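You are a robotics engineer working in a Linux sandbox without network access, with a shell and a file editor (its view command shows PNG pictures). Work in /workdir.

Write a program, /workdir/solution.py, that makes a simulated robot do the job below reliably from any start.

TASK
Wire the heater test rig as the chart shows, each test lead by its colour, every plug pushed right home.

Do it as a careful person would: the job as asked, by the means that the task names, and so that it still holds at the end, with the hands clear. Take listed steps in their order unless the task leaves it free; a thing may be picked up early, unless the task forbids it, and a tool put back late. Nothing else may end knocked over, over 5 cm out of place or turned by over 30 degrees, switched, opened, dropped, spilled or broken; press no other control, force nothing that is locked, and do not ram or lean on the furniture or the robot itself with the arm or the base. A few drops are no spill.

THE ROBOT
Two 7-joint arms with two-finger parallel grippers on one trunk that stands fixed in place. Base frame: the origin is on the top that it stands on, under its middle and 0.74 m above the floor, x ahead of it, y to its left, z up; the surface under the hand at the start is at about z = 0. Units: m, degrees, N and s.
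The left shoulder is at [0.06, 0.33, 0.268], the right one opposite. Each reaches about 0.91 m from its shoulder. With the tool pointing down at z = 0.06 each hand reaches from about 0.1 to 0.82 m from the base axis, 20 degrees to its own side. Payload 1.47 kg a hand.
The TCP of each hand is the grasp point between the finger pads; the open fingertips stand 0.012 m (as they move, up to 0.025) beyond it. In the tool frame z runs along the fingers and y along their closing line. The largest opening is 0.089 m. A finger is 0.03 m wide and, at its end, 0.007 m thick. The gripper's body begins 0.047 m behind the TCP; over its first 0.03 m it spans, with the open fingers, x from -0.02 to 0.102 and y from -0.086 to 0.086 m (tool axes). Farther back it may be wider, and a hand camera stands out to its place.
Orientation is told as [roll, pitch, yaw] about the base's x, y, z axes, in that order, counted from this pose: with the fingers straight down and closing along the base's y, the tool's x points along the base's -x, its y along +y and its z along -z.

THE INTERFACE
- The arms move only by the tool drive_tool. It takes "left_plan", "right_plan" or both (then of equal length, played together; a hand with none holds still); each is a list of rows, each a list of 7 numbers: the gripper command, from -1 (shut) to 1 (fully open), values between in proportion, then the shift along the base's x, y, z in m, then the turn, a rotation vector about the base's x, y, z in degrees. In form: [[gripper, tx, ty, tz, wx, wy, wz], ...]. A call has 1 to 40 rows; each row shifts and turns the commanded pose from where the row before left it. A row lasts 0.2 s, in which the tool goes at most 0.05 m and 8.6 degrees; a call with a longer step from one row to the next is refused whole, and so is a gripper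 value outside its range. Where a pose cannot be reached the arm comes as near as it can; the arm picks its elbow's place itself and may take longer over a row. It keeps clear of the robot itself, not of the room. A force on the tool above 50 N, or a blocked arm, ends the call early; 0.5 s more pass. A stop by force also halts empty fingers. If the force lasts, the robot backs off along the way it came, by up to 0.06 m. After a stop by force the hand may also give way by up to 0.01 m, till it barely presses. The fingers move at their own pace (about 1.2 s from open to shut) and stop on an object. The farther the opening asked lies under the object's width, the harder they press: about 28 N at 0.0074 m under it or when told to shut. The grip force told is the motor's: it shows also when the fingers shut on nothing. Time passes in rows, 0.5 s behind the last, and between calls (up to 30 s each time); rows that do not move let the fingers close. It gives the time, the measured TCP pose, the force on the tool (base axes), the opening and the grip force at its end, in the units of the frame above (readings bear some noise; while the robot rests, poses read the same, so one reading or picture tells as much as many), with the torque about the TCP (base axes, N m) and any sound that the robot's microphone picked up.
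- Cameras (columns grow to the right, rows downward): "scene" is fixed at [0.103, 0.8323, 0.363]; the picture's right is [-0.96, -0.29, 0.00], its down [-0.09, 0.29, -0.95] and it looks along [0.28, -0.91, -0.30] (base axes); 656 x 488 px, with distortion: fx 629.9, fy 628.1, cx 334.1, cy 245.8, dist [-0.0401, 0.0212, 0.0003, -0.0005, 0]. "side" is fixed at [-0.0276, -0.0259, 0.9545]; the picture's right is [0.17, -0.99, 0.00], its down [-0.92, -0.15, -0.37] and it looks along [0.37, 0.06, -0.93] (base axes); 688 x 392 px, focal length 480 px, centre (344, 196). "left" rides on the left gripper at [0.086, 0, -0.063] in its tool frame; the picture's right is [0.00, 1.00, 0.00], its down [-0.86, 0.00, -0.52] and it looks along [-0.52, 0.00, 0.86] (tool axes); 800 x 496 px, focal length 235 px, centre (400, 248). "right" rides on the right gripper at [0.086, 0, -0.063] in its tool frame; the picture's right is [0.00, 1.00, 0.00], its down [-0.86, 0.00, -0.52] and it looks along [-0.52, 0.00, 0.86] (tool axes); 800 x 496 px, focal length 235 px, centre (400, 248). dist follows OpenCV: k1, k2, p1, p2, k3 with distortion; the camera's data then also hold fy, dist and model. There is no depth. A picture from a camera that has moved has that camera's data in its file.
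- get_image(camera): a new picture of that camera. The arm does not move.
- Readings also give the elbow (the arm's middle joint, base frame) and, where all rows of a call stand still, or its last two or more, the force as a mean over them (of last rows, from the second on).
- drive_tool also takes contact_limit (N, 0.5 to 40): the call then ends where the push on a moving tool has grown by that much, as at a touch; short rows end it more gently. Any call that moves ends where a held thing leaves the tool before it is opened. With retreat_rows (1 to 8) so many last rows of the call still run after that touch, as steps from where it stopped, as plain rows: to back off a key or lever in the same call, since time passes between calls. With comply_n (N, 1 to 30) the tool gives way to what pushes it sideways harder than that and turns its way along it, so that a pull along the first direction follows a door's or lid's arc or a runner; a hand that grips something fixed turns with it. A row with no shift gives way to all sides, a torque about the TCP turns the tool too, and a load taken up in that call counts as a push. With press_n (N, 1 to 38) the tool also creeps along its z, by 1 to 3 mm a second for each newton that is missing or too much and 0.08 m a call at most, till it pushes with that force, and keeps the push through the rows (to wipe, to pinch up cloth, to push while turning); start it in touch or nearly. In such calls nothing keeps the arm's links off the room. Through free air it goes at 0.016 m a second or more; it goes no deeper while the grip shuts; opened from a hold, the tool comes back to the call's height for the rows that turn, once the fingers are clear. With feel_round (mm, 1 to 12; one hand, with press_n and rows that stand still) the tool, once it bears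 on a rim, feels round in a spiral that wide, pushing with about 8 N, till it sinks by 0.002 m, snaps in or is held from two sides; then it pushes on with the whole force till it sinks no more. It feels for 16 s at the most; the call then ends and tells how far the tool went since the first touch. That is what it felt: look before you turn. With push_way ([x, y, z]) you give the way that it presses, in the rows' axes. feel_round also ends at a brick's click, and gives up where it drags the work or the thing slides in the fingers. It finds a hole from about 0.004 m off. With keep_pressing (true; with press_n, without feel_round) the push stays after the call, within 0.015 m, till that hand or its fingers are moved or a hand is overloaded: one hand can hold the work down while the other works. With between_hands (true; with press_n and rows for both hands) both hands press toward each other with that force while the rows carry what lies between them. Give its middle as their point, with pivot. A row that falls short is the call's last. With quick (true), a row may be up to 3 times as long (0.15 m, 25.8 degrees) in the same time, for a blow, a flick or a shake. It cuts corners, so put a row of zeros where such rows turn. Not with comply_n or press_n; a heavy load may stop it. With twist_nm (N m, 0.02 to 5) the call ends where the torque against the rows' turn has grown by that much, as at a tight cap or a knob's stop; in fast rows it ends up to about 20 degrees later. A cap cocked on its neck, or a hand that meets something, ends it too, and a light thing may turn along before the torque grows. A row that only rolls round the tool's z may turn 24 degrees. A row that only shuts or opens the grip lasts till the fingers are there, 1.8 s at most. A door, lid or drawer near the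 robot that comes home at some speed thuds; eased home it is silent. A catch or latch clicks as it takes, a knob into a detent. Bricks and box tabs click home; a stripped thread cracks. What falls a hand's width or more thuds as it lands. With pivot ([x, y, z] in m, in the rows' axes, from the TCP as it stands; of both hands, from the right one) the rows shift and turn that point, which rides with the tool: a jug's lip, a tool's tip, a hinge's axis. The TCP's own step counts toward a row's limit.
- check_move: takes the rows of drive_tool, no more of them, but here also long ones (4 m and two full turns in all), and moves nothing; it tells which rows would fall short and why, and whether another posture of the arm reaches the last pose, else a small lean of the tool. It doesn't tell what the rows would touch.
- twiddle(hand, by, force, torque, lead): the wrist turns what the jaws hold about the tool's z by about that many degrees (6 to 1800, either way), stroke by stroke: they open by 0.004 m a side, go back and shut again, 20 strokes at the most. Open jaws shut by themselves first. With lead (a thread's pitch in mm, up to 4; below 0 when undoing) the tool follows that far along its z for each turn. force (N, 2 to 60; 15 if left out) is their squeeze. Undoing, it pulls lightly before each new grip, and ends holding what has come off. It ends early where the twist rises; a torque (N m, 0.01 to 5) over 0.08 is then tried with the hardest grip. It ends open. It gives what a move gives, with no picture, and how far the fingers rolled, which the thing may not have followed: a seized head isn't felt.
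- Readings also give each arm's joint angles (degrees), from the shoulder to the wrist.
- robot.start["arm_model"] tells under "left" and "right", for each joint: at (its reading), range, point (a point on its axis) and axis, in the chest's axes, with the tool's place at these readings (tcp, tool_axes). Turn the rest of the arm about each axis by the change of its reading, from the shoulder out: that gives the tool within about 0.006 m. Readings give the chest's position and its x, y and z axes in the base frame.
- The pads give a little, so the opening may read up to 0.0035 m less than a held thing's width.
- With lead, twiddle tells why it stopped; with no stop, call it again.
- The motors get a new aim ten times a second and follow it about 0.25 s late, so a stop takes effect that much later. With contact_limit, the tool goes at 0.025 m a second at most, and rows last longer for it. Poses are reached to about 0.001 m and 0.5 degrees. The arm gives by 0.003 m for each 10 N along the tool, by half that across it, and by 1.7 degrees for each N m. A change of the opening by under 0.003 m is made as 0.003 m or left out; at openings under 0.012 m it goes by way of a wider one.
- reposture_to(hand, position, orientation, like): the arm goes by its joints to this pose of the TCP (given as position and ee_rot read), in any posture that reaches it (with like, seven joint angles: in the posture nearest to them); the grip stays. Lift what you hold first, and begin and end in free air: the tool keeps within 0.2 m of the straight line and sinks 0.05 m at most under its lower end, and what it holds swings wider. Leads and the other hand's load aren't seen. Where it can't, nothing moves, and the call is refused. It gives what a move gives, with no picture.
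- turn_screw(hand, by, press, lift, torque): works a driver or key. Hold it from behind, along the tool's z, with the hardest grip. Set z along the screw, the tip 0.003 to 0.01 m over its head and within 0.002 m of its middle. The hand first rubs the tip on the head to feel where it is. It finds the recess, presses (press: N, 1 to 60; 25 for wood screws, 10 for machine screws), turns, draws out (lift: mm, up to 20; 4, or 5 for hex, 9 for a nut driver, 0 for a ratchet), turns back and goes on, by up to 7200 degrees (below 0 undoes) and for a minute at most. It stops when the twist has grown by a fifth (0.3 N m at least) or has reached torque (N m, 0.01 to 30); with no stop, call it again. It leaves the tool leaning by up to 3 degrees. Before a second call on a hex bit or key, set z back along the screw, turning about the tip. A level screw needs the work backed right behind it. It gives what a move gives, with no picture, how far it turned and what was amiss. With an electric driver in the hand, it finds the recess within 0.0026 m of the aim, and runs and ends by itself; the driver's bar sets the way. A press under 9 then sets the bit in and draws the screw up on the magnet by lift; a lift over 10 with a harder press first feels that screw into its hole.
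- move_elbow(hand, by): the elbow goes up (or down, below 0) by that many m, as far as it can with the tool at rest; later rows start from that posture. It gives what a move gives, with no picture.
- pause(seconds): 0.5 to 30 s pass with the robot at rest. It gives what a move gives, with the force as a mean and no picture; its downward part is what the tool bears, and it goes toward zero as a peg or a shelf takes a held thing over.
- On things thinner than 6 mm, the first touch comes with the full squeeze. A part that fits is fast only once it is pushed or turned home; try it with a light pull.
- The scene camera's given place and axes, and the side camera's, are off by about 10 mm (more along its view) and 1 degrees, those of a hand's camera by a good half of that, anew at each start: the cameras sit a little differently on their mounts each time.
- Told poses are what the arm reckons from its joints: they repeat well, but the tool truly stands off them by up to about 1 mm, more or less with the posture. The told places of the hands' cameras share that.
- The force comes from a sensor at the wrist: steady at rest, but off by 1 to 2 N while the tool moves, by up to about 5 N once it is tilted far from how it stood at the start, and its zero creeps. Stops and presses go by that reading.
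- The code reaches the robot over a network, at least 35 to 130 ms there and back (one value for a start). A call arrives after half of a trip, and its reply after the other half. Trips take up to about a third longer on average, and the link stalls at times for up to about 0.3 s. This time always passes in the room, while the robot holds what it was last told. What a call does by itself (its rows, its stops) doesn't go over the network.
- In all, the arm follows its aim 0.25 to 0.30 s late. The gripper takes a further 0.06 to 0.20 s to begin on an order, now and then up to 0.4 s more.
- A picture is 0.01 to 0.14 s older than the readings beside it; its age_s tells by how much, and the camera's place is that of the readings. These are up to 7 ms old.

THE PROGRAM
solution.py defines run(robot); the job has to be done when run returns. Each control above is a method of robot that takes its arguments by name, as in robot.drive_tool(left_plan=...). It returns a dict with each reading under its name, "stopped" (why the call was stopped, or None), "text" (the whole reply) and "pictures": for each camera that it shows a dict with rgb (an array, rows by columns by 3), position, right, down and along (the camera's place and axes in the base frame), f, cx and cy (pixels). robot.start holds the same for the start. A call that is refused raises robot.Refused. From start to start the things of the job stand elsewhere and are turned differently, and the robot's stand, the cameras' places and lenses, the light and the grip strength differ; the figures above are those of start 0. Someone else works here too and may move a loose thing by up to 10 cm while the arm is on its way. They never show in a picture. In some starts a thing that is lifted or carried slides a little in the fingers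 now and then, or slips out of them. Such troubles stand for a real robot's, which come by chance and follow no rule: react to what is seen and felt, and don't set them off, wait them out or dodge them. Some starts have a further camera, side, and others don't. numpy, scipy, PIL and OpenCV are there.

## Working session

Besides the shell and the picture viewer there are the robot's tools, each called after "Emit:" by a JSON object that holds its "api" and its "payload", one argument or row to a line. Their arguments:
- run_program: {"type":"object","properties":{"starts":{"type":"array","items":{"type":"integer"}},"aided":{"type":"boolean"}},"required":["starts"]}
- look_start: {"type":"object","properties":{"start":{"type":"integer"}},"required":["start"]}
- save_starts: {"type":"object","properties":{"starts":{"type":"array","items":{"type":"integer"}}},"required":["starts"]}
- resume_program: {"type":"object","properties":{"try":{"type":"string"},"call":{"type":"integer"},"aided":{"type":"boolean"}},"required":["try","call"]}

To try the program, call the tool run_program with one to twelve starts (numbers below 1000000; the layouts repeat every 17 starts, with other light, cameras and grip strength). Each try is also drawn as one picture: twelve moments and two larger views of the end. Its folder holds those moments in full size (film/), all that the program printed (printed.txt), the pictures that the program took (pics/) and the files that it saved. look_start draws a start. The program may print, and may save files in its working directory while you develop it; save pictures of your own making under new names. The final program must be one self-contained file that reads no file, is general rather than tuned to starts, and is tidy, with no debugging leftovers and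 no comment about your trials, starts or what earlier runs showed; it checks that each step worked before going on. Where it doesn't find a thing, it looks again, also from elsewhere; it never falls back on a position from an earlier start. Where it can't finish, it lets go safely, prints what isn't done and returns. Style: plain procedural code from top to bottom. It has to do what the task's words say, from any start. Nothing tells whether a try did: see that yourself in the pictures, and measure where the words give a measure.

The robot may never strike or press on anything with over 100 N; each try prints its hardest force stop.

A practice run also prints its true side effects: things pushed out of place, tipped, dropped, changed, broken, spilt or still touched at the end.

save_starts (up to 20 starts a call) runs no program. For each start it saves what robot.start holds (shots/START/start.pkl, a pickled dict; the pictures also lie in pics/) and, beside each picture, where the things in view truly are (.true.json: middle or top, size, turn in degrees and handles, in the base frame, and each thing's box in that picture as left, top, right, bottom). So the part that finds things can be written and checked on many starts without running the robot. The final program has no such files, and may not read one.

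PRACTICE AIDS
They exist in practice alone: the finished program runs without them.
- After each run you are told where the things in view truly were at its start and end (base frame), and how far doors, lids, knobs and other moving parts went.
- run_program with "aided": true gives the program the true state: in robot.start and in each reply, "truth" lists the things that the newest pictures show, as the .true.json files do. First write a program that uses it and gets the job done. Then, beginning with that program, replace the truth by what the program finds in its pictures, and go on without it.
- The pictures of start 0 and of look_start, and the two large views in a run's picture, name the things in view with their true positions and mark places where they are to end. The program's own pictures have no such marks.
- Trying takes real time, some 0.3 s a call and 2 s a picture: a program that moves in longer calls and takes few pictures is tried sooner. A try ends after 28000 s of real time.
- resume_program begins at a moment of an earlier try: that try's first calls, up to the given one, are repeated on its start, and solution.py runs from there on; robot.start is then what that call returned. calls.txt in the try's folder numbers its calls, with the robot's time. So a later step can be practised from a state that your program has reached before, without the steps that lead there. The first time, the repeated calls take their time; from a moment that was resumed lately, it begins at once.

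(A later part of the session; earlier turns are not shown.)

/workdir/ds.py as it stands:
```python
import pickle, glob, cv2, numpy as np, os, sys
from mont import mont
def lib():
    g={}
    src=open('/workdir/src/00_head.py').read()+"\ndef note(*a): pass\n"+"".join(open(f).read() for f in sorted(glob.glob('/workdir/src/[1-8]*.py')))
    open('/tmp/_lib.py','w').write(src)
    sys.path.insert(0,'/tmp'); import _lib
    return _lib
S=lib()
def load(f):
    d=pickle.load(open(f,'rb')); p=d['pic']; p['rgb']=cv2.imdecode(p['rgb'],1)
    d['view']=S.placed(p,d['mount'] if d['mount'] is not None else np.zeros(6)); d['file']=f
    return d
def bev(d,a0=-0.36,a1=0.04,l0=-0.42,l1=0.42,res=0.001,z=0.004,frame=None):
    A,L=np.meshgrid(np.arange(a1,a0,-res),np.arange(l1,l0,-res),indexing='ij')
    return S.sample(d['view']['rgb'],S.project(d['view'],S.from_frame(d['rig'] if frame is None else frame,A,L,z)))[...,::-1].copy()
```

```bash
cd /workdir && cat src/20_see.py src/25_chart.py src/30_plugs.py; cat build.sh lg.sh tr.sh edit.py; ls; ls tries 2>/dev/null | tail -20
```

```text
# ---------------------------------------------------------------- pictures and geometry

def placed(picture, mount):
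    """The picture with its camera's place corrected by the mount's error (shift and turn, in camera axes)."""
    axes = np.column_stack([picture["right"], picture["down"], picture["along"]])
    return {"rgb": picture["rgb"], "f": picture["f"], "centre": np.array([picture["cx"], picture["cy"]]) - 0.5,
            "eye": np.asarray(picture["position"]) + axes @ mount[:3],
            "axes": axes @ Rotation.from_rotvec(mount[3:]).as_matrix()}


def project(view, points):
    local = (points - view["eye"]) @ view["axes"]
    return local[..., :2] / np.maximum(local[..., 2:], 1e-4) * view["f"] + view["centre"]


def rays(view, pixels):
    flat = (np.asarray(pixels, float) - view["centre"]) / view["f"]
    return np.concatenate([flat, np.ones_like(flat[..., :1])], -1) @ view["axes"].T


def onto_level(view, pixels, height):
    ways = rays(view, pixels)
    return view["eye"] + ways * (height - view["eye"][2]) / np.minimum(ways[..., 2:], -1e-4)


def sample(image, pixels, outside=0.0):
    grid = np.asarray(pixels, np.float32)
    flat = grid if grid.ndim == 3 else grid.reshape(-1, 1, 2)
    values = cv2.remap(image, flat[..., 0], flat[..., 1], cv2.INTER_LINEAR, borderValue=(outside,) * 3)
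    return values.reshape(grid.shape[:-1] + image.shape[2:])


def from_frame(frame, ahead, left, height=0.0):
    """Base coordinates of points given in a level frame [x, y, yaw]."""
    ahead, left, height = np.broadcast_arrays(ahead, left, height)
    c, s = unit(frame[2])
    return np.stack([frame[0] + c * ahead - s * left, frame[1] + s * ahead + c * left, height], -1)


def into_frame(frame, points):
    offset = np.asarray(points)[..., :2] - np.asarray(frame[:2])
    return offset @ unit(frame[2]), offset @ unit(frame[2] + 90.0)


def disc(radius):
    return cv2.getStructuringElement(cv2.MORPH_ELLIPSE, (2 * radius + 1, 2 * radius + 1))


def blobs(mask, smallest, largest):
    """Middles and areas of the roundish patches of a mask."""
    _, _, stats, middles = cv2.connectedComponentsWithStats(mask.astype(np.uint8))
    width, height, area = stats[1:, 2], stats[1:, 3], stats[1:, 4]
    keep = (area >= smallest) & (area <= largest) & (width < 2.5 * height) & (height < 2.5 * width)
    keep &= area > 0.45 * width * height
    return middles[1:][keep], area[keep]


# ---------------------------------------------------------------- the rig and its chart

def brassiness(rgb):
    """How much yellower than the picture as a whole each pixel is."""
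    image = cv2.GaussianBlur(rgb.astype(np.float32), (0, 0), 0.7)
    warm, cold = (image[..., 0] + image[..., 1]) / 2.0, image[..., 2]
    return warm - cold * np.median((warm + 1.0) / (cold + 1.0))


def best_row(points, spacings, slack):
    """Finds the sockets' pattern (five pairs in a row) among points of a plane.

    Gives the count of matches, the row's middle, and the step that stands for 1 m along the sockets' y."""
    best = (0.0, None, None)
    first, second = np.triu_indices(10, 4)
    span = SOCKET_Y[first] - SOCKET_Y[second]
    for a in points:
        for b in points[points[:, 1] < a[1]]:
            steps = (a - b) / span[:, None]
            scale = np.linalg.norm(steps, axis=1)
            fits = (scale > spacings[0]) & (scale < spacings[1])
            if not fits.any():
                continue
            middles = a - steps[fits] * SOCKET_Y[first[fits], None]
            row = middles[:, None] + steps[fits][:, None] * SOCKET_Y[None, :, None]
            miss = np.linalg.norm(row[:, :, None] - points, axis=-1).min(-1) / scale[fits, None]
            score = np.clip(1.2 - 0.4 * miss / slack, 0.0, 1.0) * (miss < slack)
            k = score.sum(1).argmax()
            if score[k].sum() > best[0]:
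                best = (score[k].sum(), middles[k], steps[fits][k])
    return best


def find_rig(view):
    """The rig's frame, roughly, from the row of brass rings on its dark face; None if it isn't seen."""
    brass = brassiness(view["rgb"])
    grey = cv2.GaussianBlur(view["rgb"].astype(np.float32).mean(2), (0, 0), 1.0)
    ground = cv2.morphologyEx(grey, cv2.MORPH_OPEN, disc(9))
    rise = cv2.morphologyEx(brass, cv2.MORPH_TOPHAT, disc(12)) / (ground + 10.0)
    best = (8.0, None, None)
    for level in (0.2, 0.3, 0.45):
        mask = ndimage.binary_fill_holes((rise > level) & (ground < 0.7 * np.median(grey)))
        spots = onto_level(view, blobs(mask, 12, 700)[0], SOCKET_Z)[:, :2]
        spots = spots[np.linalg.norm(spots, axis=1) < 1.0]
        if 8 <= len(spots) <= 60:
            best = max(best, best_row(spots, (0.9, 1.1), 0.008), key=lambda row: row[0])
    return None if best[1] is None else np.array([*best[1], bearing(best[2]) - 90.0])


def find_rings(view, rig, reach=0.012):
    """Pixels of the empty sockets' middles, by socket number, looked for near where the rig's frame puts them."""
    cell = 0.0004
    brass = brassiness(view["rgb"])
    ticks = np.arange(-24, 25) * cell
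    radius = np.hypot(*np.meshgrid(ticks, ticks))
    pattern = cv2.GaussianBlur(((radius < RING_RADIUS) & (radius > HOLE_RADIUS)).astype(np.float32), (0, 0), 1.5)
    count = int(reach / cell)
    ticks = np.arange(-24 - count, 25 + count) * cell
    found = {}
    for k, y in enumerate(SOCKET_Y):
        pixels = project(view, from_frame(rig, 0.0, y + ticks[None, :], SOCKET_Z + ticks[:, None]))
        match = cv2.matchTemplate(sample(brass, pixels), pattern, cv2.TM_CCOEFF_NORMED)
        row, column = np.unravel_index(match.argmax(), match.shape)
        if match.max() < 0.8 or min(row, column) == 0 or max(row, column) == 2 * count:
            continue
        up, left = row + peak_shift(match[row - 1:row + 2, column]), column + peak_shift(match[row, column - 1:column + 2])
        found[k] = project(view, from_frame(rig, 0.0, y + (left - count) * cell, SOCKET_Z + (up - count) * cell))
    return found


def peak_shift(three):
    return 0.5 * (three[0] - three[2]) / min(three[0] - 2.0 * three[1] + three[2], -1e-9)


def tint(rgb, ground):
    """Logs of red to green, of blue to green and of green itself, each against the ground's."""
    ratio = np.log((rgb + 6.0) / (ground + 6.0))
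    return np.stack([ratio[..., 0] - ratio[..., 1], ratio[..., 2] - ratio[..., 1], ratio[..., 1]], -1)


def read_chart(view):
    """The colour that the chart gives each socket, from its row of dots; None if they don't make five pairs."""
    image = cv2.GaussianBlur(view["rgb"].astype(np.float32), (0, 0), 0.7)
    value = image.max(2)
    ground = cv2.morphologyEx(value, cv2.MORPH_OPEN, disc(9))
    rise = np.log((cv2.morphologyEx(value, cv2.MORPH_OPEN, disc(3)) + 5.0) / (ground + 5.0))
    best = (9.0, None, None)
    for level in (0.3, 0.45, 0.6):
        spots = blobs(rise > level, 25, 400)[0]
        spots = spots[onto_level(view, spots, 0.12)[:, :2] @ view["axes"][:2, 2] > 0.5][:, ::-1]
        if 10 <= len(spots) <= 80:
            best = max(best, best_row(spots, (250.0, 1000.0), 0.008), key=lambda row: row[0])
    if best[1] is None:
        return None
    dots = (best[1] + SOCKET_Y[:, None] * best[2])[:, ::-1]
    shades = sample(cv2.blur(image, (3, 3)), dots)
    paper = shades[shades.min(1).argmax()]
    note("chart", best[0], "")
    names = list(COLOURS)
    apart = np.linalg.norm(tint(shades, paper)[:, None, :2] - np.array([COLOURS[name] for name in names]), axis=-1)
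    wiring = [names[k] for k in apart.argmin(1)]
    return wiring if all(wiring.count(name) == 2 for name in names) else None


# ---------------------------------------------------------------- the leads
# A plug's place is a level frame [x, y, heading of its pin].

def bench_colour(view, rig):
    """The colour of the bare bench in front of the rig, as this picture shows it."""
    points = from_frame(rig, *lattice(np.arange(-0.3, -0.02, 0.005), np.arange(-0.4, 0.4, 0.005)))
    shades = sample(view["rgb"], project(view, points)).astype(np.float32)
    shades = shades[shades.min(1) > 20.0] + 6.0
    return np.median(shades / shades[:, 1:2], 0) * np.median(shades[:, 1]) - 6.0


def plan_view(view, rig, frame, depth, width, cell, height=PLUG_RADIUS):
    """The bench around a frame as seen from straight above, with how much of each lead's colour each cell shows."""
    ahead, left = np.arange(-depth / 2, depth / 2, cell), np.arange(-width / 2, width / 2, cell)
    pixels = project(view, from_frame(frame, ahead[:, None], left[None, :], height))
    rows, columns = view["rgb"].shape[:2]
    seen = ((pixels > 1.0) & (pixels < [columns - 2.0, rows - 2.0])).all(-1)
    image = sample(view["rgb"], np.clip(pixels, 0.0, [columns - 1.0, rows - 1.0]))
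    red, blue, light = cv2.split(tint(cv2.GaussianBlur(image.astype(np.float32), (0, 0), 0.7), bench_colour(view, rig)))
    cool = cv2.GaussianBlur(blue - red, (0, 0), 0.0012 / cell)
    bare = ((np.abs(cool) < 0.045) & (light > -1.0)).astype(np.float32)
    shade, weight = (cv2.GaussianBlur(layer, (0, 0), 0.012 / cell) for layer in (light * bare, bare))
    pale = cv2.dilate(np.where(cool < 0.22, cool, 0.0) * (light * weight > shade + 0.1 * weight), disc(round(0.002 / cell)))
    deep_red = cv2.dilate(red + 2.0 * np.minimum(blue, 0.0), disc(round(0.0016 / cell))) > 0.38
    shares = {"white": (light - shade / (weight + 1e-4) + blue) / 0.25 * (pale > 0.04) * (np.abs(cool) < 0.22),
              "brown": (red + 0.17 * np.minimum(blue, 0.0)) / 0.28 * ~deep_red, "red": red / 0.65 * deep_red,
              "yellow": -(blue + np.maximum(red, 0.0)) / 0.55, "blue": (blue - red) / 0.75}
    layers = {name: (np.clip(1.25 * share - 0.25, 0.0, 1.0) * seen).astype(np.float32) for name, share in shares.items()}
    layers["unseen"] = (~seen).astype(np.float32)
    return {"frame": frame, "corner": np.array([left[0], ahead[0]]), "cell": cell, "layers": layers, "image": image}


def read_plan(plan, layer, points, outside=0.0):
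    ahead, left = into_frame(plan["frame"], points)
    return sample(layer, (np.stack([left, ahead], -1) - plan["corner"]) / plan["cell"], outside)


def spread(places, ahead, left):
    """Points given in a plug's own frame, for each of many places: an array of places by points by x and y."""
    places = np.asarray(places, float).reshape(-1, 3)
    c, s = unit(places[:, 2:])
    return np.stack([places[:, :1] + c * ahead - s * left, places[:, 1:2] + s * ahead + c * left], -1)


def lattice(*ticks):
    return np.stack([axis.ravel() for axis in np.meshgrid(*ticks, indexing="ij")])


def likeness(plan, colour, places):
    """How much what lies at each place looks like a plug of that colour with the start of its cord, up to 1."""
    ahead, left = lattice(np.arange(-0.040, 0.0211, 0.002), np.arange(-0.0105, 0.011, 0.0015))
    radius = np.interp(ahead, [PLUG_BACK - 0.001, PLUG_BACK + 0.001, BODY_BACK], [CORD_RADIUS, 0.0036, PLUG_RADIUS])
    inside = np.minimum(radius - np.abs(left), BODY_FRONT + 0.0015 - ahead)
    shape = np.clip(0.5 + inside / 0.002, 0.0, 1.0)
    counts = (ahead < BODY_FRONT + 0.002) | (np.abs(left) > 0.0025) | (colour != "white")
    shape = shape[counts] - shape[counts].mean()
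    shown = read_plan(plan, plan["layers"][colour], spread(places, ahead[counts], left[counts]))
    shown -= shown.mean(1, keepdims=True)
    return 2.0 * (shown @ shape) / ((shown ** 2).sum(1) + shape @ shape)


def settle(plan, colour, place, shift, turn, rounds):
    """Moves a place, in ever smaller steps, to where it fits a plug best. Gives the place and its likeness."""
    steps = lattice(*[[-1.0, 0.0, 1.0]] * 3).T
    for _ in range(rounds):
        shifts = spread(place, steps[:, 0] * shift, steps[:, 1] * shift / 2.0)[0]
        trials = np.column_stack([shifts, place[2] + steps[:, 2] * turn])
        scores = likeness(plan, colour, trials)
        place, shift, turn = trials[scores.argmax()], shift * 0.65, turn * 0.65
    return place, scores.max()


def trace_cord(plan, colour, place, count):
    """Up to so many places along the cord behind a plug, a centimetre apart."""
    spots = [np.r_[place[:2] + PLUG_BACK * unit(place[2]), place[2]]]
    turns, lengths = np.arange(-24.0, 25.0, 4.0), -np.arange(0.003, 0.022, 0.003)
    for _ in range(count):
        trials = np.column_stack([np.tile(spots[-1][:2], (len(turns), 1)), spots[-1][2] + turns])
        shown = read_plan(plan, plan["layers"][colour], spread(trials, lengths, 0.0)).mean(1) - 0.003 * np.abs(turns)
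        if shown.max() < 0.15:
            break
        heading = trials[shown.argmax(), 2]
        spots.append(np.r_[spots[-1][:2] - 0.01 * unit(heading), heading])
    return spots[1:]


def find_plugs(plan, colour):
    """Places that look like a plug of that colour, each with its likeness, the likeliest first."""
    near, around = (cv2.GaussianBlur(plan["layers"][colour], (0, 0), size / plan["cell"]) for size in (0.004, 0.014))
    bulk = near - around
    peaks = np.argwhere((bulk > 0.25) & (around < 0.5) & (bulk >= ndimage.maximum_filter(bulk, round(0.012 / plan["cell"]))))
    found = []
    for peak in sorted(peaks, key=lambda cell: -bulk[tuple(cell)])[:40]:
        left, ahead = plan["corner"] + peak[::-1] * plan["cell"]
        along, headings = lattice(np.arange(-0.016, 0.0161, 0.004), np.arange(0.0, 360.0, 12.0))
        trials = np.column_stack([from_frame(plan["frame"], ahead, left)[:2] + (along * unit(headings)).T, headings])
        scores = likeness(plan, colour, trials)
        best = trials[scores.argmax()]
        turned = trials[(scores * (np.abs(wrap(headings - best[2])) > 90.0)).argmax()]
        for start in (best, turned):
            place, score = settle(plan, colour, start, 0.003, 5.0, 8)
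            found.append((place, score - 0.025 * (4 - len(trace_cord(plan, colour, place, 4)))))
    plugs = []
    for place, score in sorted(found, key=lambda fit: -fit[1]):
        if score > 0.5 and all(np.linalg.norm(place[:2] - other[:2]) > 0.035 for other, _ in plugs):
            plugs.append((place, score))
    return plugs
#!/bin/bash
cd /workdir; cat src/00_head.py src/dbg.py $(ls src/[1-8]*.py) ${1:-src/90_run.py} > solution.py; python3 -m py_compile solution.py
#!/bin/bash
# one line per go
grep -v -E "^calib|^chart|^plugs|^   push" runs/$1/log.txt | grep -v -E "^shot p[0-9]+_(close|pre|post|seated|calib|chart|search|held|down|check)" | python3 -c "
import sys,re
out=''
for l in sys.stdin:
    if re.match(r'   [0-9]',l):
        if 'passed its limit' in l or 'blocked' in l or 'above 50' in l or 'left the' in l or 'no longer' in l: out+=' !!'+l.split()[0]+l[l.index('):')+1:].strip()[:28]
        continue
    l=l.strip()
    if l.startswith('shot'): out+='\n'+l[6:9]; continue
    if l.startswith('plan'): w=l.split(); l='%s%s %s%s c%.1f'%(w[1][:3],w[2],w[3][0].upper(),w[4][0],float(w[6]))
    elif l.startswith('close'): w=l.split(); l='>%s%d r%s m%.1f'%(w[4][0],round(float(w[8])*1e3),w[10],float(w[12]))
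    elif l.startswith('check'): l=l[6:]
    elif l.startswith('refused'): l='REF'
    else: l=re.sub(r'-?\d+\.\d*(e[-+]\d+)?',lambda m:'%.3g'%(float(m.group())*(1e3 if abs(float(m.group()))<0.5 else 1)),l); l=re.sub(r' +',' ',l).replace('True','T').replace('False','F').replace('press','P').replace('took','t').replace('lay down','lay').replace('SEATED','OK')
    out+=' '+l[:70]
out=re.sub(r'feel \S+ off \[[^]]*\] P (\d+) \S+ T OK',r'f\1 OK',out); out=re.sub(r'P (\d+) \S+ T OK',r'p\1 OK',out); out=re.sub(r'(fly \d \S+) \[[^]]*\]',r'\1',out)
print(out.replace(' r0',' ').replace(' m0.0','').replace('>d-8 ','').replace('  ',' '))"
#!/bin/bash
# trace between two times
awk -v a=$2 -v b=$3 '/^   [0-9]/ && $1>=a && $1<=b' runs/$1/log.txt | sed -E "s/, /,/g; s/\{'contact_limit': ([0-9.]+)\}/cl/; s/\{'press_n.*\}/feel/; s/stopped in row ([0-9]+) \([a-z]+ hand\): (the force on the tool )?/STOP\1 /; s/ None//" | if [ -z "$4" ]; then sed -E 's/ el \[[^]]*\] q \[[^]]*\]//'; else cat; fi | cut -c4-${5:-135}
def sub(p,*pairs):
    p='/workdir/src/'+p
    s=open(p).read()
    for a,b in pairs:
        assert a in s,(p,a)
        s=s.replace(a,b)
    open(p,'w').write(s)
def fn(p,name,text):
    import re
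    p='/workdir/src/'+p
    s=open(p).read()
    a=s.index('def '+name+'(')
    m=re.search(r'\n\n\n(def |# )',s[a:])
    b=a+m.start() if m else len(s.rstrip())
    s=s[:a]+text.strip()+s[b:] if text.strip() else s[:a].rstrip('\n')+s[b:]
    open(p,'w').write(s)
__pycache__
ba0.py
build.sh
devlib.py
ds.py
edit.py
lg.sh
mont.py
ov.py
pics
runs
shots
solution.py
src
src_v1
src_v2
start0
t_chk.py
t_col.py
t_dbg.py
t_el.py
t_g.py
t_lay.py
t_out.py
t_plan.py
t_plug.py
t_post.py
t_pre.py
t_rel.py
t_rig.py
tr.sh
v
vl.py
vz.py
```

```bash
cd /workdir && cat t_lay.py t_out.py ov.py; cat t_post.py | head -40
```

```text
from t_plan import *
S.note=print if os.environ.get("V") else (lambda *a:None)
ims=[]
def px(d,p):
    a,l=S.into_frame(d['rig'],p); return np.round(np.stack([(0.36-l)/0.0017,(0.04-a)/0.0017],-1)).astype(np.int32)
for a in sys.argv[1:]:
    run,k,seated=a.split(':')
    d=load(glob.glob(f'runs/{run}/p{int(k):03d}*')[0]); job=mkjob(int(run[9:]),d); job['seated']=set(map(int,seated)); job['uppermost']=None; t=time.time()
    g=S.next_grip(job,d['hand'],d['view']); tell(a+' %.1fs'%(time.time()-t),g)
    b=bev(d,-0.36,0.04,-0.38,0.36,0.0017)
    cv2.circle(b,tuple(map(int,px(d,g['spot']))),6,(0,255,0),1)
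    for h,L in g['layings'].items():
        c=(0,255,0) if h==g['hand'] else (255,0,255)
        cv2.polylines(b,[px(d,np.array(L['way']))],False,c,1)
        cv2.polylines(b,[px(d,S.spread(L['far_end'],np.array([-.027,.027]),0)[0])],False,c,4)
        cv2.putText(b,'%s %d %.2f'%(h[0],L['socket'],L['cost']),(5 if h=='left' else 330,225),0,0.5,c,1)
    if not g['direct']:
        p=S.resting_pose(job,g); cv2.polylines(b,[px(d,S.spread(p[[0,1,3]],np.array([0,.027]),0)[0])],False,(255,255,0),2); cv2.circle(b,tuple(map(int,px(d,p))),6,(255,255,0),1)
    ims.append(b)
mont(ims,4,'v/a.png')
import re,glob,sys,numpy as np
for f in sorted(sum([glob.glob(f'runs/{g}*/log.txt') for g in sys.argv[2:]],[])):
    out=[]
    for l in open(f):
        m=re.match(r'   ([\d.]+) ([r]) (\d+) (\[.*?\]) (\[.*?\]) F .* el (\[.*?\]) q (\[.*?\])',l)
        if m:
            p,o,e,q=[np.array(eval(m.group(k))) for k in (4,5,6,7)]
            if e[1]<-float(sys.argv[1]): out.append('%d:%d(b%d r%d z%d)'%(float(m.group(1)),-100*e[1],np.degrees(np.arctan2(p[1]+.33,p[0]-.06)),100*np.hypot(p[0]-.06,p[1]+.33),100*p[2]))
    print(f[5:-8],*out[:9])
from ds import *
ims=[]
for a in sys.argv[1:]:
    run,_,ks=a.partition(':')
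    fs=[glob.glob(f'runs/{run}/p{int(k):03d}*')[0] for k in ks.split(',')] if ks else sorted(glob.glob(f'runs/{run}/*over*'))
    for f in fs:
        d=load(f)
        if 'over' in f: b=bev(d,-0.31,0.04,-0.38,0.36,0.0017)
        else:
            a,l=S.into_frame(d['rig'],d['pose']); b=bev(d,a-0.06,a+0.063,l-0.13,l+0.131,0.0006)
        cv2.putText(b,run[9:]+' '+os.path.basename(f)[1:4],(2,200),0,0.5,(0,255,0),1); ims.append(b)
mont(ims,4,'v/a.png')
from t_plan import *
job=mkjob(0,{'rig':None}); h='right'; m=job['robot'].start['arm_model'][h]
t=time.time();n=0
for z in (0.17,0.41):
 for b in (10,30,50,70,88):
  out=[]
  for r in (0.29,0.36,0.44,0.55):
    p=np.array([*(S.shoulder(job,h)+r*S.unit(b)),z,b+300,0,0]); q=S.posture(job,h,p); n+=1
    tcp,_,e=S.arm_at(m,q); out.append('%d %s e%d'%(-100*e[1],q[[0,1,2,6]].round().astype(int).tolist(),1e3*np.linalg.norm(tcp+[0,0,.268]-p[:3])))
  print(z,b,*out,sep=' | ')
print((time.time()-t)/n)
```

```bash
cd /workdir && ls runs | tail -12; python3 t_out.py 0.385 015; cat t_plan.py | head -30; cat t_el.py | head -30
```

```text
012_start32
013_start8
014_start17
014_start18
014_start23
014_start25
015_start38
015_start40
015_start41
015_start42
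015_start46
015_start49
015_start38 58:41(b49 r30 z12) 59:39(b49 r30 z12) 61:41(b51 r29 z14) 63:42(b51 r29 z17)
015_start40 60:39(b48 r30 z12) 426:43(b70 r31 z34) 429:46(b70 r28 z30) 430:43(b70 r28 z30) 434:46(b62 r28 z24) 435:42(b62 r28 z24) 439:50(b47 r28 z17) 440:49(b47 r28 z17) 446:56(b38 r24 z11)
015_start41 66:39(b48 r32 z17) 759:43(b71 r32 z34) 762:47(b70 r28 z30) 764:43(b69 r28 z30) 767:46(b59 r28 z24) 768:42(b59 r28 z24) 773:51(b45 r28 z17) 774:49(b45 r28 z17) 777:52(b43 r28 z14)
015_start42 40:41(b61 r29 z16) 41:41(b61 r29 z17) 61:42(b55 r28 z12) 63:43(b58 r28 z13) 65:44(b58 r29 z17) 373:39(b74 r23 z7) 381:42(b74 r23 z9)
015_start46 67:39(b47 r29 z16) 366:39(b73 r25 z8) 836:39(b76 r36 z41)
015_start49 39:50(b57 r30 z16) 40:50(b57 r30 z17) 78:41(b53 r37 z28) 79:41(b52 r37 z27) 130:39(b-12 r45 z41) 776:41(b9 r28 z24) 780:44(b21 r29 z17) 843:39(b0 r36 z9) 846:42(b0 r36 z2)
from ds import *
import time,types
np.set_printoptions(suppress=True)
S.note=print
W="blue brown white blue brown red yellow white red yellow".split()
def mkjob(s,d):
    st=pickle.load(open(f'shots/{s%17}/start.pkl','rb'))
    return {"robot":types.SimpleNamespace(start=st),"rig":{h:d['rig'] for h in S.HANDS},"wiring":W,"seated":set(),"setbacks":[],"reply":st}
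def tell(word, g):
    print(word, g["colour"], g["socket"], g["hand"], "direct" if g["direct"] else "relay", "cost %.2f along %.3f roll %d mess %.2f" % (g["cost"], g["along"], g["pose"][5], g["mess"]), round(g["pose"][3]))
if __name__=='__main__':
  S.note=lambda *a:None
  for s in (0,1,6,8,10,15,16):
    d=load(sorted(glob.glob(f'runs/006_start{s}/*over*'))[-2]); job=mkjob(s,d); t=time.time()
    g=S.next_grip(job,d['hand'],d['view']); tell(s,g); t1=time.time()
    p=S.resting_pose(job,g); print('   at',np.round(S.into_frame(d['rig'],g['spot']),3),'rest',np.round([*S.into_frame(d['rig'],p),S.wrap(p[3]-d['rig'][2])],3),round(t1-t,1),round(time.time()-t1,1))
  for s,f,seated in ((2,'007_start2/p063',set(range(10))-{8}),(8,'007_start8/p021',{5}),(11,'007_start11/p033',{4,5,8})):
    d=load(glob.glob('runs/'+f+'*')[0]); job=mkjob(s,d); job['seated']=seated; t=time.time()
    g=S.next_grip(job,d['hand'],d['view']); tell(s,g); t1=time.time()
    p=S.resting_pose(job,g); print('   at',np.round(S.into_frame(d['rig'],g['spot']),3),'rest',np.round([*S.into_frame(d['rig'],p),S.wrap(p[3]-d['rig'][2])],3),round(t1-t,1),round(time.time()-t1,1))
import re,glob,sys,numpy as np
R=[]
for f in sorted(sum([glob.glob(f'runs/{g}*/log.txt') for g in sys.argv[1:]],[])):
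    for l in open(f):
        m=re.match(r'   ([\d.]+) ([lr]) (\d+) (\[.*?\]) (\[.*?\]) F .* el (\[.*?\]) q (\[.*?\])',l)
        if m:
            p,o,e,q=[np.array(eval(m.group(k))) for k in (4,5,6,7)]
            s=1 if m.group(2)=='l' else -1
            R.append((s,np.hypot(p[0]-.06,p[1]-.33*s),p[2],o[1],s*e[1],q[3]))
R=np.array(R)
for s in (-1,1):
  for name,sel in (('low',(R[:,2]<0.07)),('mid',(R[:,2]>=0.07)&(R[:,2]<0.2)&(abs(R[:,3])<12)),('high',(R[:,2]>=0.2)&(abs(R[:,3])<12)),('pitched',abs(R[:,3])>=12)):
    out=[]
    for a in np.arange(0.16,0.40,0.02):
        k=sel&(R[:,0]==s)&(R[:,1]>=a)&(R[:,1]<a+0.02+(a>0.37))
        if k.any(): out.append('%.2f:%d/%d(%d)'%(a,100*np.median(R[k,4]),100*R[k,4].max(),R[k,5].max()))
    print(s,name,*out)
```

```bash
cd /workdir && python3 t_post.py
```

```text
0.17 | 10 | 28 [-12, -35, 22, -132] e0 | 28 [-20, -19, 29, -129] e0 | 32 [-3, -2, 13, -120] e0 | 28 [24, 19, -15, -124] e0
0.17 | 30 | 28 [-6, -39, 34, -140] e0 | 28 [-8, -21, 37, -132] e0 | 30 [23, -2, 7, -120] e0 | 25 [30, 18, 0, -120] e0
0.17 | 50 | 28 [-1, -48, 47, -151] e0 | 29 [0, -25, 47, -138] e0 | 29 [47, -2, 3, -120] e0 | 22 [50, 18, 0, -120] e0
0.17 | 70 | 28 [1, -66, 58, -165] e0 | 31 [12, -29, 55, -143] e0 | 28 [69, -2, 1, -120] e0 | 19 [70, 18, 0, -120] e0
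0.17 | 88 | 41 [35, -49, 49, -152] e0 | 36 [68, -18, 19, -126] e0 | 28 [88, -2, 0, -120] e0 | 18 [88, 18, 0, -120] e0
0.41 | 10 | 28 [-15, -35, 16, -131] e0 | 28 [-22, -23, 24, -129] e0 | 30 [-37, -7, 43, -124] e0 | 28 [22, 20, -17, -123] e0
0.41 | 30 | 28 [-10, -39, 24, -139] e0 | 28 [-13, -25, 31, -133] e0 | 30 [-2, -6, 29, -123] e0 | 25 [30, 20, 0, -120] e0
0.41 | 50 | 28 [-7, -44, 31, -148] e0 | 28 [-6, -30, 39, -139] e0 | 30 [30, -6, 18, -121] e0 | 21 [50, 20, 0, -120] e0
0.41 | 70 | 28 [-5, -53, 36, -159] e0 | 28 [-3, -38, 46, -148] e0 | 30 [60, -5, 9, -121] e0 | 19 [70, 20, 0, -120] e0
0.41 | 88 | 30 [1, -60, 37, -168] e0 | 33 [16, -37, 46, -148] e0 | 30 [87, -5, 1, -120] e0 | 18 [88, 20, 0, -120] e0
0.019191092252731322
```

```bash
cd /workdir && ./tr.sh 015_start40 405 448 1 175 | sed -E 's/ F \[[^]]*\] gap [0-9.]+//' | cut -c1-150; echo; ./tr.sh 015_start49 30 42 1 175 | sed -E 's/ F \[[^]]*\] gap [0-9.]+//' | cut -c1-150
```

```text
405.7 r 9 [0.2058,0.1575,0.2536] [0.0,0.0,66.5] el [0.02,-0.23,0.54] q [136,16,-70,104,16,71,175] cl  
412.9 r 9 [0.2081,0.1546,0.417] [0.0,0.0,66.5] el [0.03,-0.21,0.54] q [127,20,-71,74,19,99,174] cl  
415.5 r 9 [0.188,0.1105,0.4178] [0.0,0.2,130.7] el [0.08,-0.29,0.56] q [136,-2,-60,87,-2,94,125] cl  
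418.2 r 9 [0.1676,0.0663,0.4173] [0.1,0.0,-165.2] el [0.16,-0.34,0.55] q [148,-24,-56,96,-20,97,78] cl  
420.9 r 9 [0.1444,0.0227,0.419] [-0.1,-0.2,-100.8] el [0.22,-0.36,0.52] q [153,-39,-48,103,-28,104,27] cl  
423.2 r 3 [0.1462,0.0217,0.3772] [0.2,0.2,-100.7] el [0.22,-0.38,0.51] q [150,-41,-48,112,-30,98,27] cl  
426.6 r 4 [0.1614,-0.0365,0.3479] [-0.1,0.0,-99.6] el [0.25,-0.43,0.47] q [142,-53,-42,124,-32,99,28] cl  
429.5 r 3 [0.1546,-0.0656,0.3015] [-0.2,0.0,-90.7] el [0.27,-0.46,0.44] q [140,-62,-41,136,-36,98,23] cl  
430.7 r 0 [0.1544,-0.0655,0.3015] [-0.2,-0.1,-90.7] el [0.3,-0.43,0.41] q [149,-70,-43,134,-41,104,30] reposture  
434.1 r 4 [0.1897,-0.0815,0.2436] [0.4,0.3,-75.7] el [0.31,-0.46,0.35] q [145,-81,-48,143,-50,105,13] cl  
435.2 r 0 [0.1901,-0.0805,0.2442] [0.0,-0.2,-75.1] el [0.34,-0.42,0.3] q [155,-90,-47,141,-54,116,19] reposture  
439.9 r 6 [0.2507,-0.1241,0.1745] [0.0,0.1,-56.3] el [0.3,-0.5,0.25] q [136,-98,-57,150,-64,113,-16] cl  
440.9 r 0 [0.2514,-0.1238,0.1748] [0.0,0.1,-55.9] el [0.31,-0.49,0.23] q [139,-103,-56,149,-66,119,-14] reposture  
446.0 r 6 [0.251,-0.1756,0.1105] [-0.1,0.5,-41.6] el [0.23,-0.57,0.21] q [116,-105,-67,162,-73,111,-41] cl  STOP5 the arm was blocked (upper ar

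31.5 l 3 [0.3303,-0.2063,0.1699] [0.1,-24.9,40.9] el [0.1,0.12,0.47] q [83,37,-16,78,-14,76,-65]   
35.6 l 0 [0.3551,0.3294,0.6103] [-0.1,-0.3,44.9] el [0.09,0.3,0.56] q [-66,-10,49,52,11,134,-145] reposture  
36.3 l 1 [0.3196,0.3309,0.6097] [0.1,0.3,44.9] el [0.07,0.27,0.56] q [-64,-18,36,58,16,136,-153]   
39.7 r 0 [0.2252,-0.0695,0.1693] [-0.2,-29.9,31.0] el [-0.01,-0.5,0.5] q [66,-48,-3,174,-34,33,-121] reposture  
40.5 r 1 [0.2259,-0.0688,0.1701] [-0.1,-29.9,30.9] el [-0.01,-0.5,0.5] q [66,-48,-3,174,-34,33,-121]   
```

```bash
cd /workdir && for r in 015_start40 015_start42; do echo == $r; ./lg.sh $r; done
```

```text
== 015_start40
 REF
012 blu0 Ld c0.0 t 11.7 0 fly 0 50 f18 OK
014 blu3 Rd c0.3 t 11.7 0 f18 OK
016 bro4 Ld c0.5 t 11.7 -0.1 fly 1 90 p18 OK
018 bro4 Ld c0.2 >d-12 r4 t 11.7 0.1 p14 OK
020 red5 Rd c0.3 t 11.7 0.3 fly 8 0 !!446.0: the arm was blocked (upper lay [-108 280 79.8]
022 red5 Rd c0.9 r-4 m0.1 t 12.5 2.1 fly 8 0 feel 5.8 off [9.2 0.4 3.2] P 22 0 F lay None
024 red8 Ld c0.4 >d-16 t 12.5 -0.1 fly 8 80 feel 4.6 off [ 4.9 -3 4.9] lay [-96 -160 2.34]
026 red5 Rd c0.0 t 11.7 0.6 fly 8 20 f22 OK
028 red5 Ld c0.1 t 11.7 0.3 p13 OK
030 yel6 Rd c0.1 t 11.7 0.2 fly 9 0 f15 OK
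032 yel6 Ld c0.1 t 11.7 0.1 f13 OK
034 whi7 Ld c9.9
036
037
038
039 whi7 Ld c9.9
041
042
043 whi2 Ld c9.9 >r4 m2.0
045
046
047
048 92/0.2 96/-0.6 5/-4.6 93/0.0 95/-1.6 95/-0.5 94/-2.6 10/8.4 94/-1.4 96/-4.1
052
053
054
055 93/-0.0 96/-0.7 4/-4.9 93/0.3 95/-1.7 96/-0.8 94/-2.5 11/8.2 94/-1.4 96/-2.8
059
060
061
062 92/0.2 97/-0.4 3/-4.9 93/0.2 95/-1.8 96/-0.6 93/-2.3 10/8.3 93/-1.2 96/-3.9
066
== 015_start42
 REF REF
012 yel9 Ld c0.3 t 11.6 -0.1 fly 9 80 nofly lay [ -192 -40 -65.2]
014 red5 Ld c0.1 t 11.6 0.5 fly 8 110 f16 OK
016 red5 Ld c0.2 t 11.6 -0.1 f12 OK
018 whi2 Rd c0.5 r-12 t 12.5 0.2 fly 7 20 lay [-168 100 93.6]
020 yel9 Ld c0.3
021 yel9 Rd c1.3 t 11.6 0.3 fly 6 450 REF f13 OK
023 yel9 Rr c3.4 >r-8 t 11.6 0.2 lay [-108 200 72]
025 yel9 Ld c0.2 t 11.6 0.5 lay [-144 160 51.4]
027 yel9 Ld c0.1 t 11.9 0.6 lay [-84 200 64.8 ]
029 yel9 Ld c0.9 >d-4 t 12.5 0.5 lay [-132 180 48.6 ]
031 yel9 Ld c1.8 t 12.5 0.3 lay [-180 140 52.6]
033 yel9 Ld c0.2 t 12.5 0.3 lay [-216 120 73.6 ]
035 yel9 Ld c0.4 t 11.9 0.1 lay [-168 20 82.5]
037 yel9 Ld c0.2 t 12.5 0.5 p15 OK
039 whi2 Rd c0.9 m0.8 t 11.9 4.3 fly 7 20 feel 4.6 off [ 8.7 -0.6 2.8] P 24 0 F lay None
041 blu0 Rd c0.0 t 11.6 0.2 fly 3 80 feel 0.4 off [ 11.4 -1.1 -1.7] P 25 1.1 F p17 OK
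043 blu0 Rd c0.0 t 11.6 0.4 f15 OK
045 whi2 Rd c1.1 >d-4 t 11.6 0.4 fly 7 80 feel -0.3 off [ 11.1 -0.7 -2.6] P 23 -0.5 F p20 OK
047 whi2 Ld c0.5 >d-20 m1.0 t 12.5 3.7 feel 4.5 off [ 8 6.2 -0.9] P 12 18.3 F lay None
049 whi2 Ld c1.7 >d-20 r-12 t 12.5 -0.2 f15 OK
051 bro1 Rd c6.0 >d-4 m1.4 t 11.6 0.5 fly 4 40 f15 OK
053 bro1 Rd c0.0 t 11.6 0.2 p13 OK 95/-0.7 96/-1.5 92/-0.2 94/0.5 96/-1.1 97/-0.8 92/-1.8 93/-0.2 95/-4.4 96/-4.1
058
```

```bash
cd /workdir && python3 ov.py 015_start40
```

```text
(no output)
```

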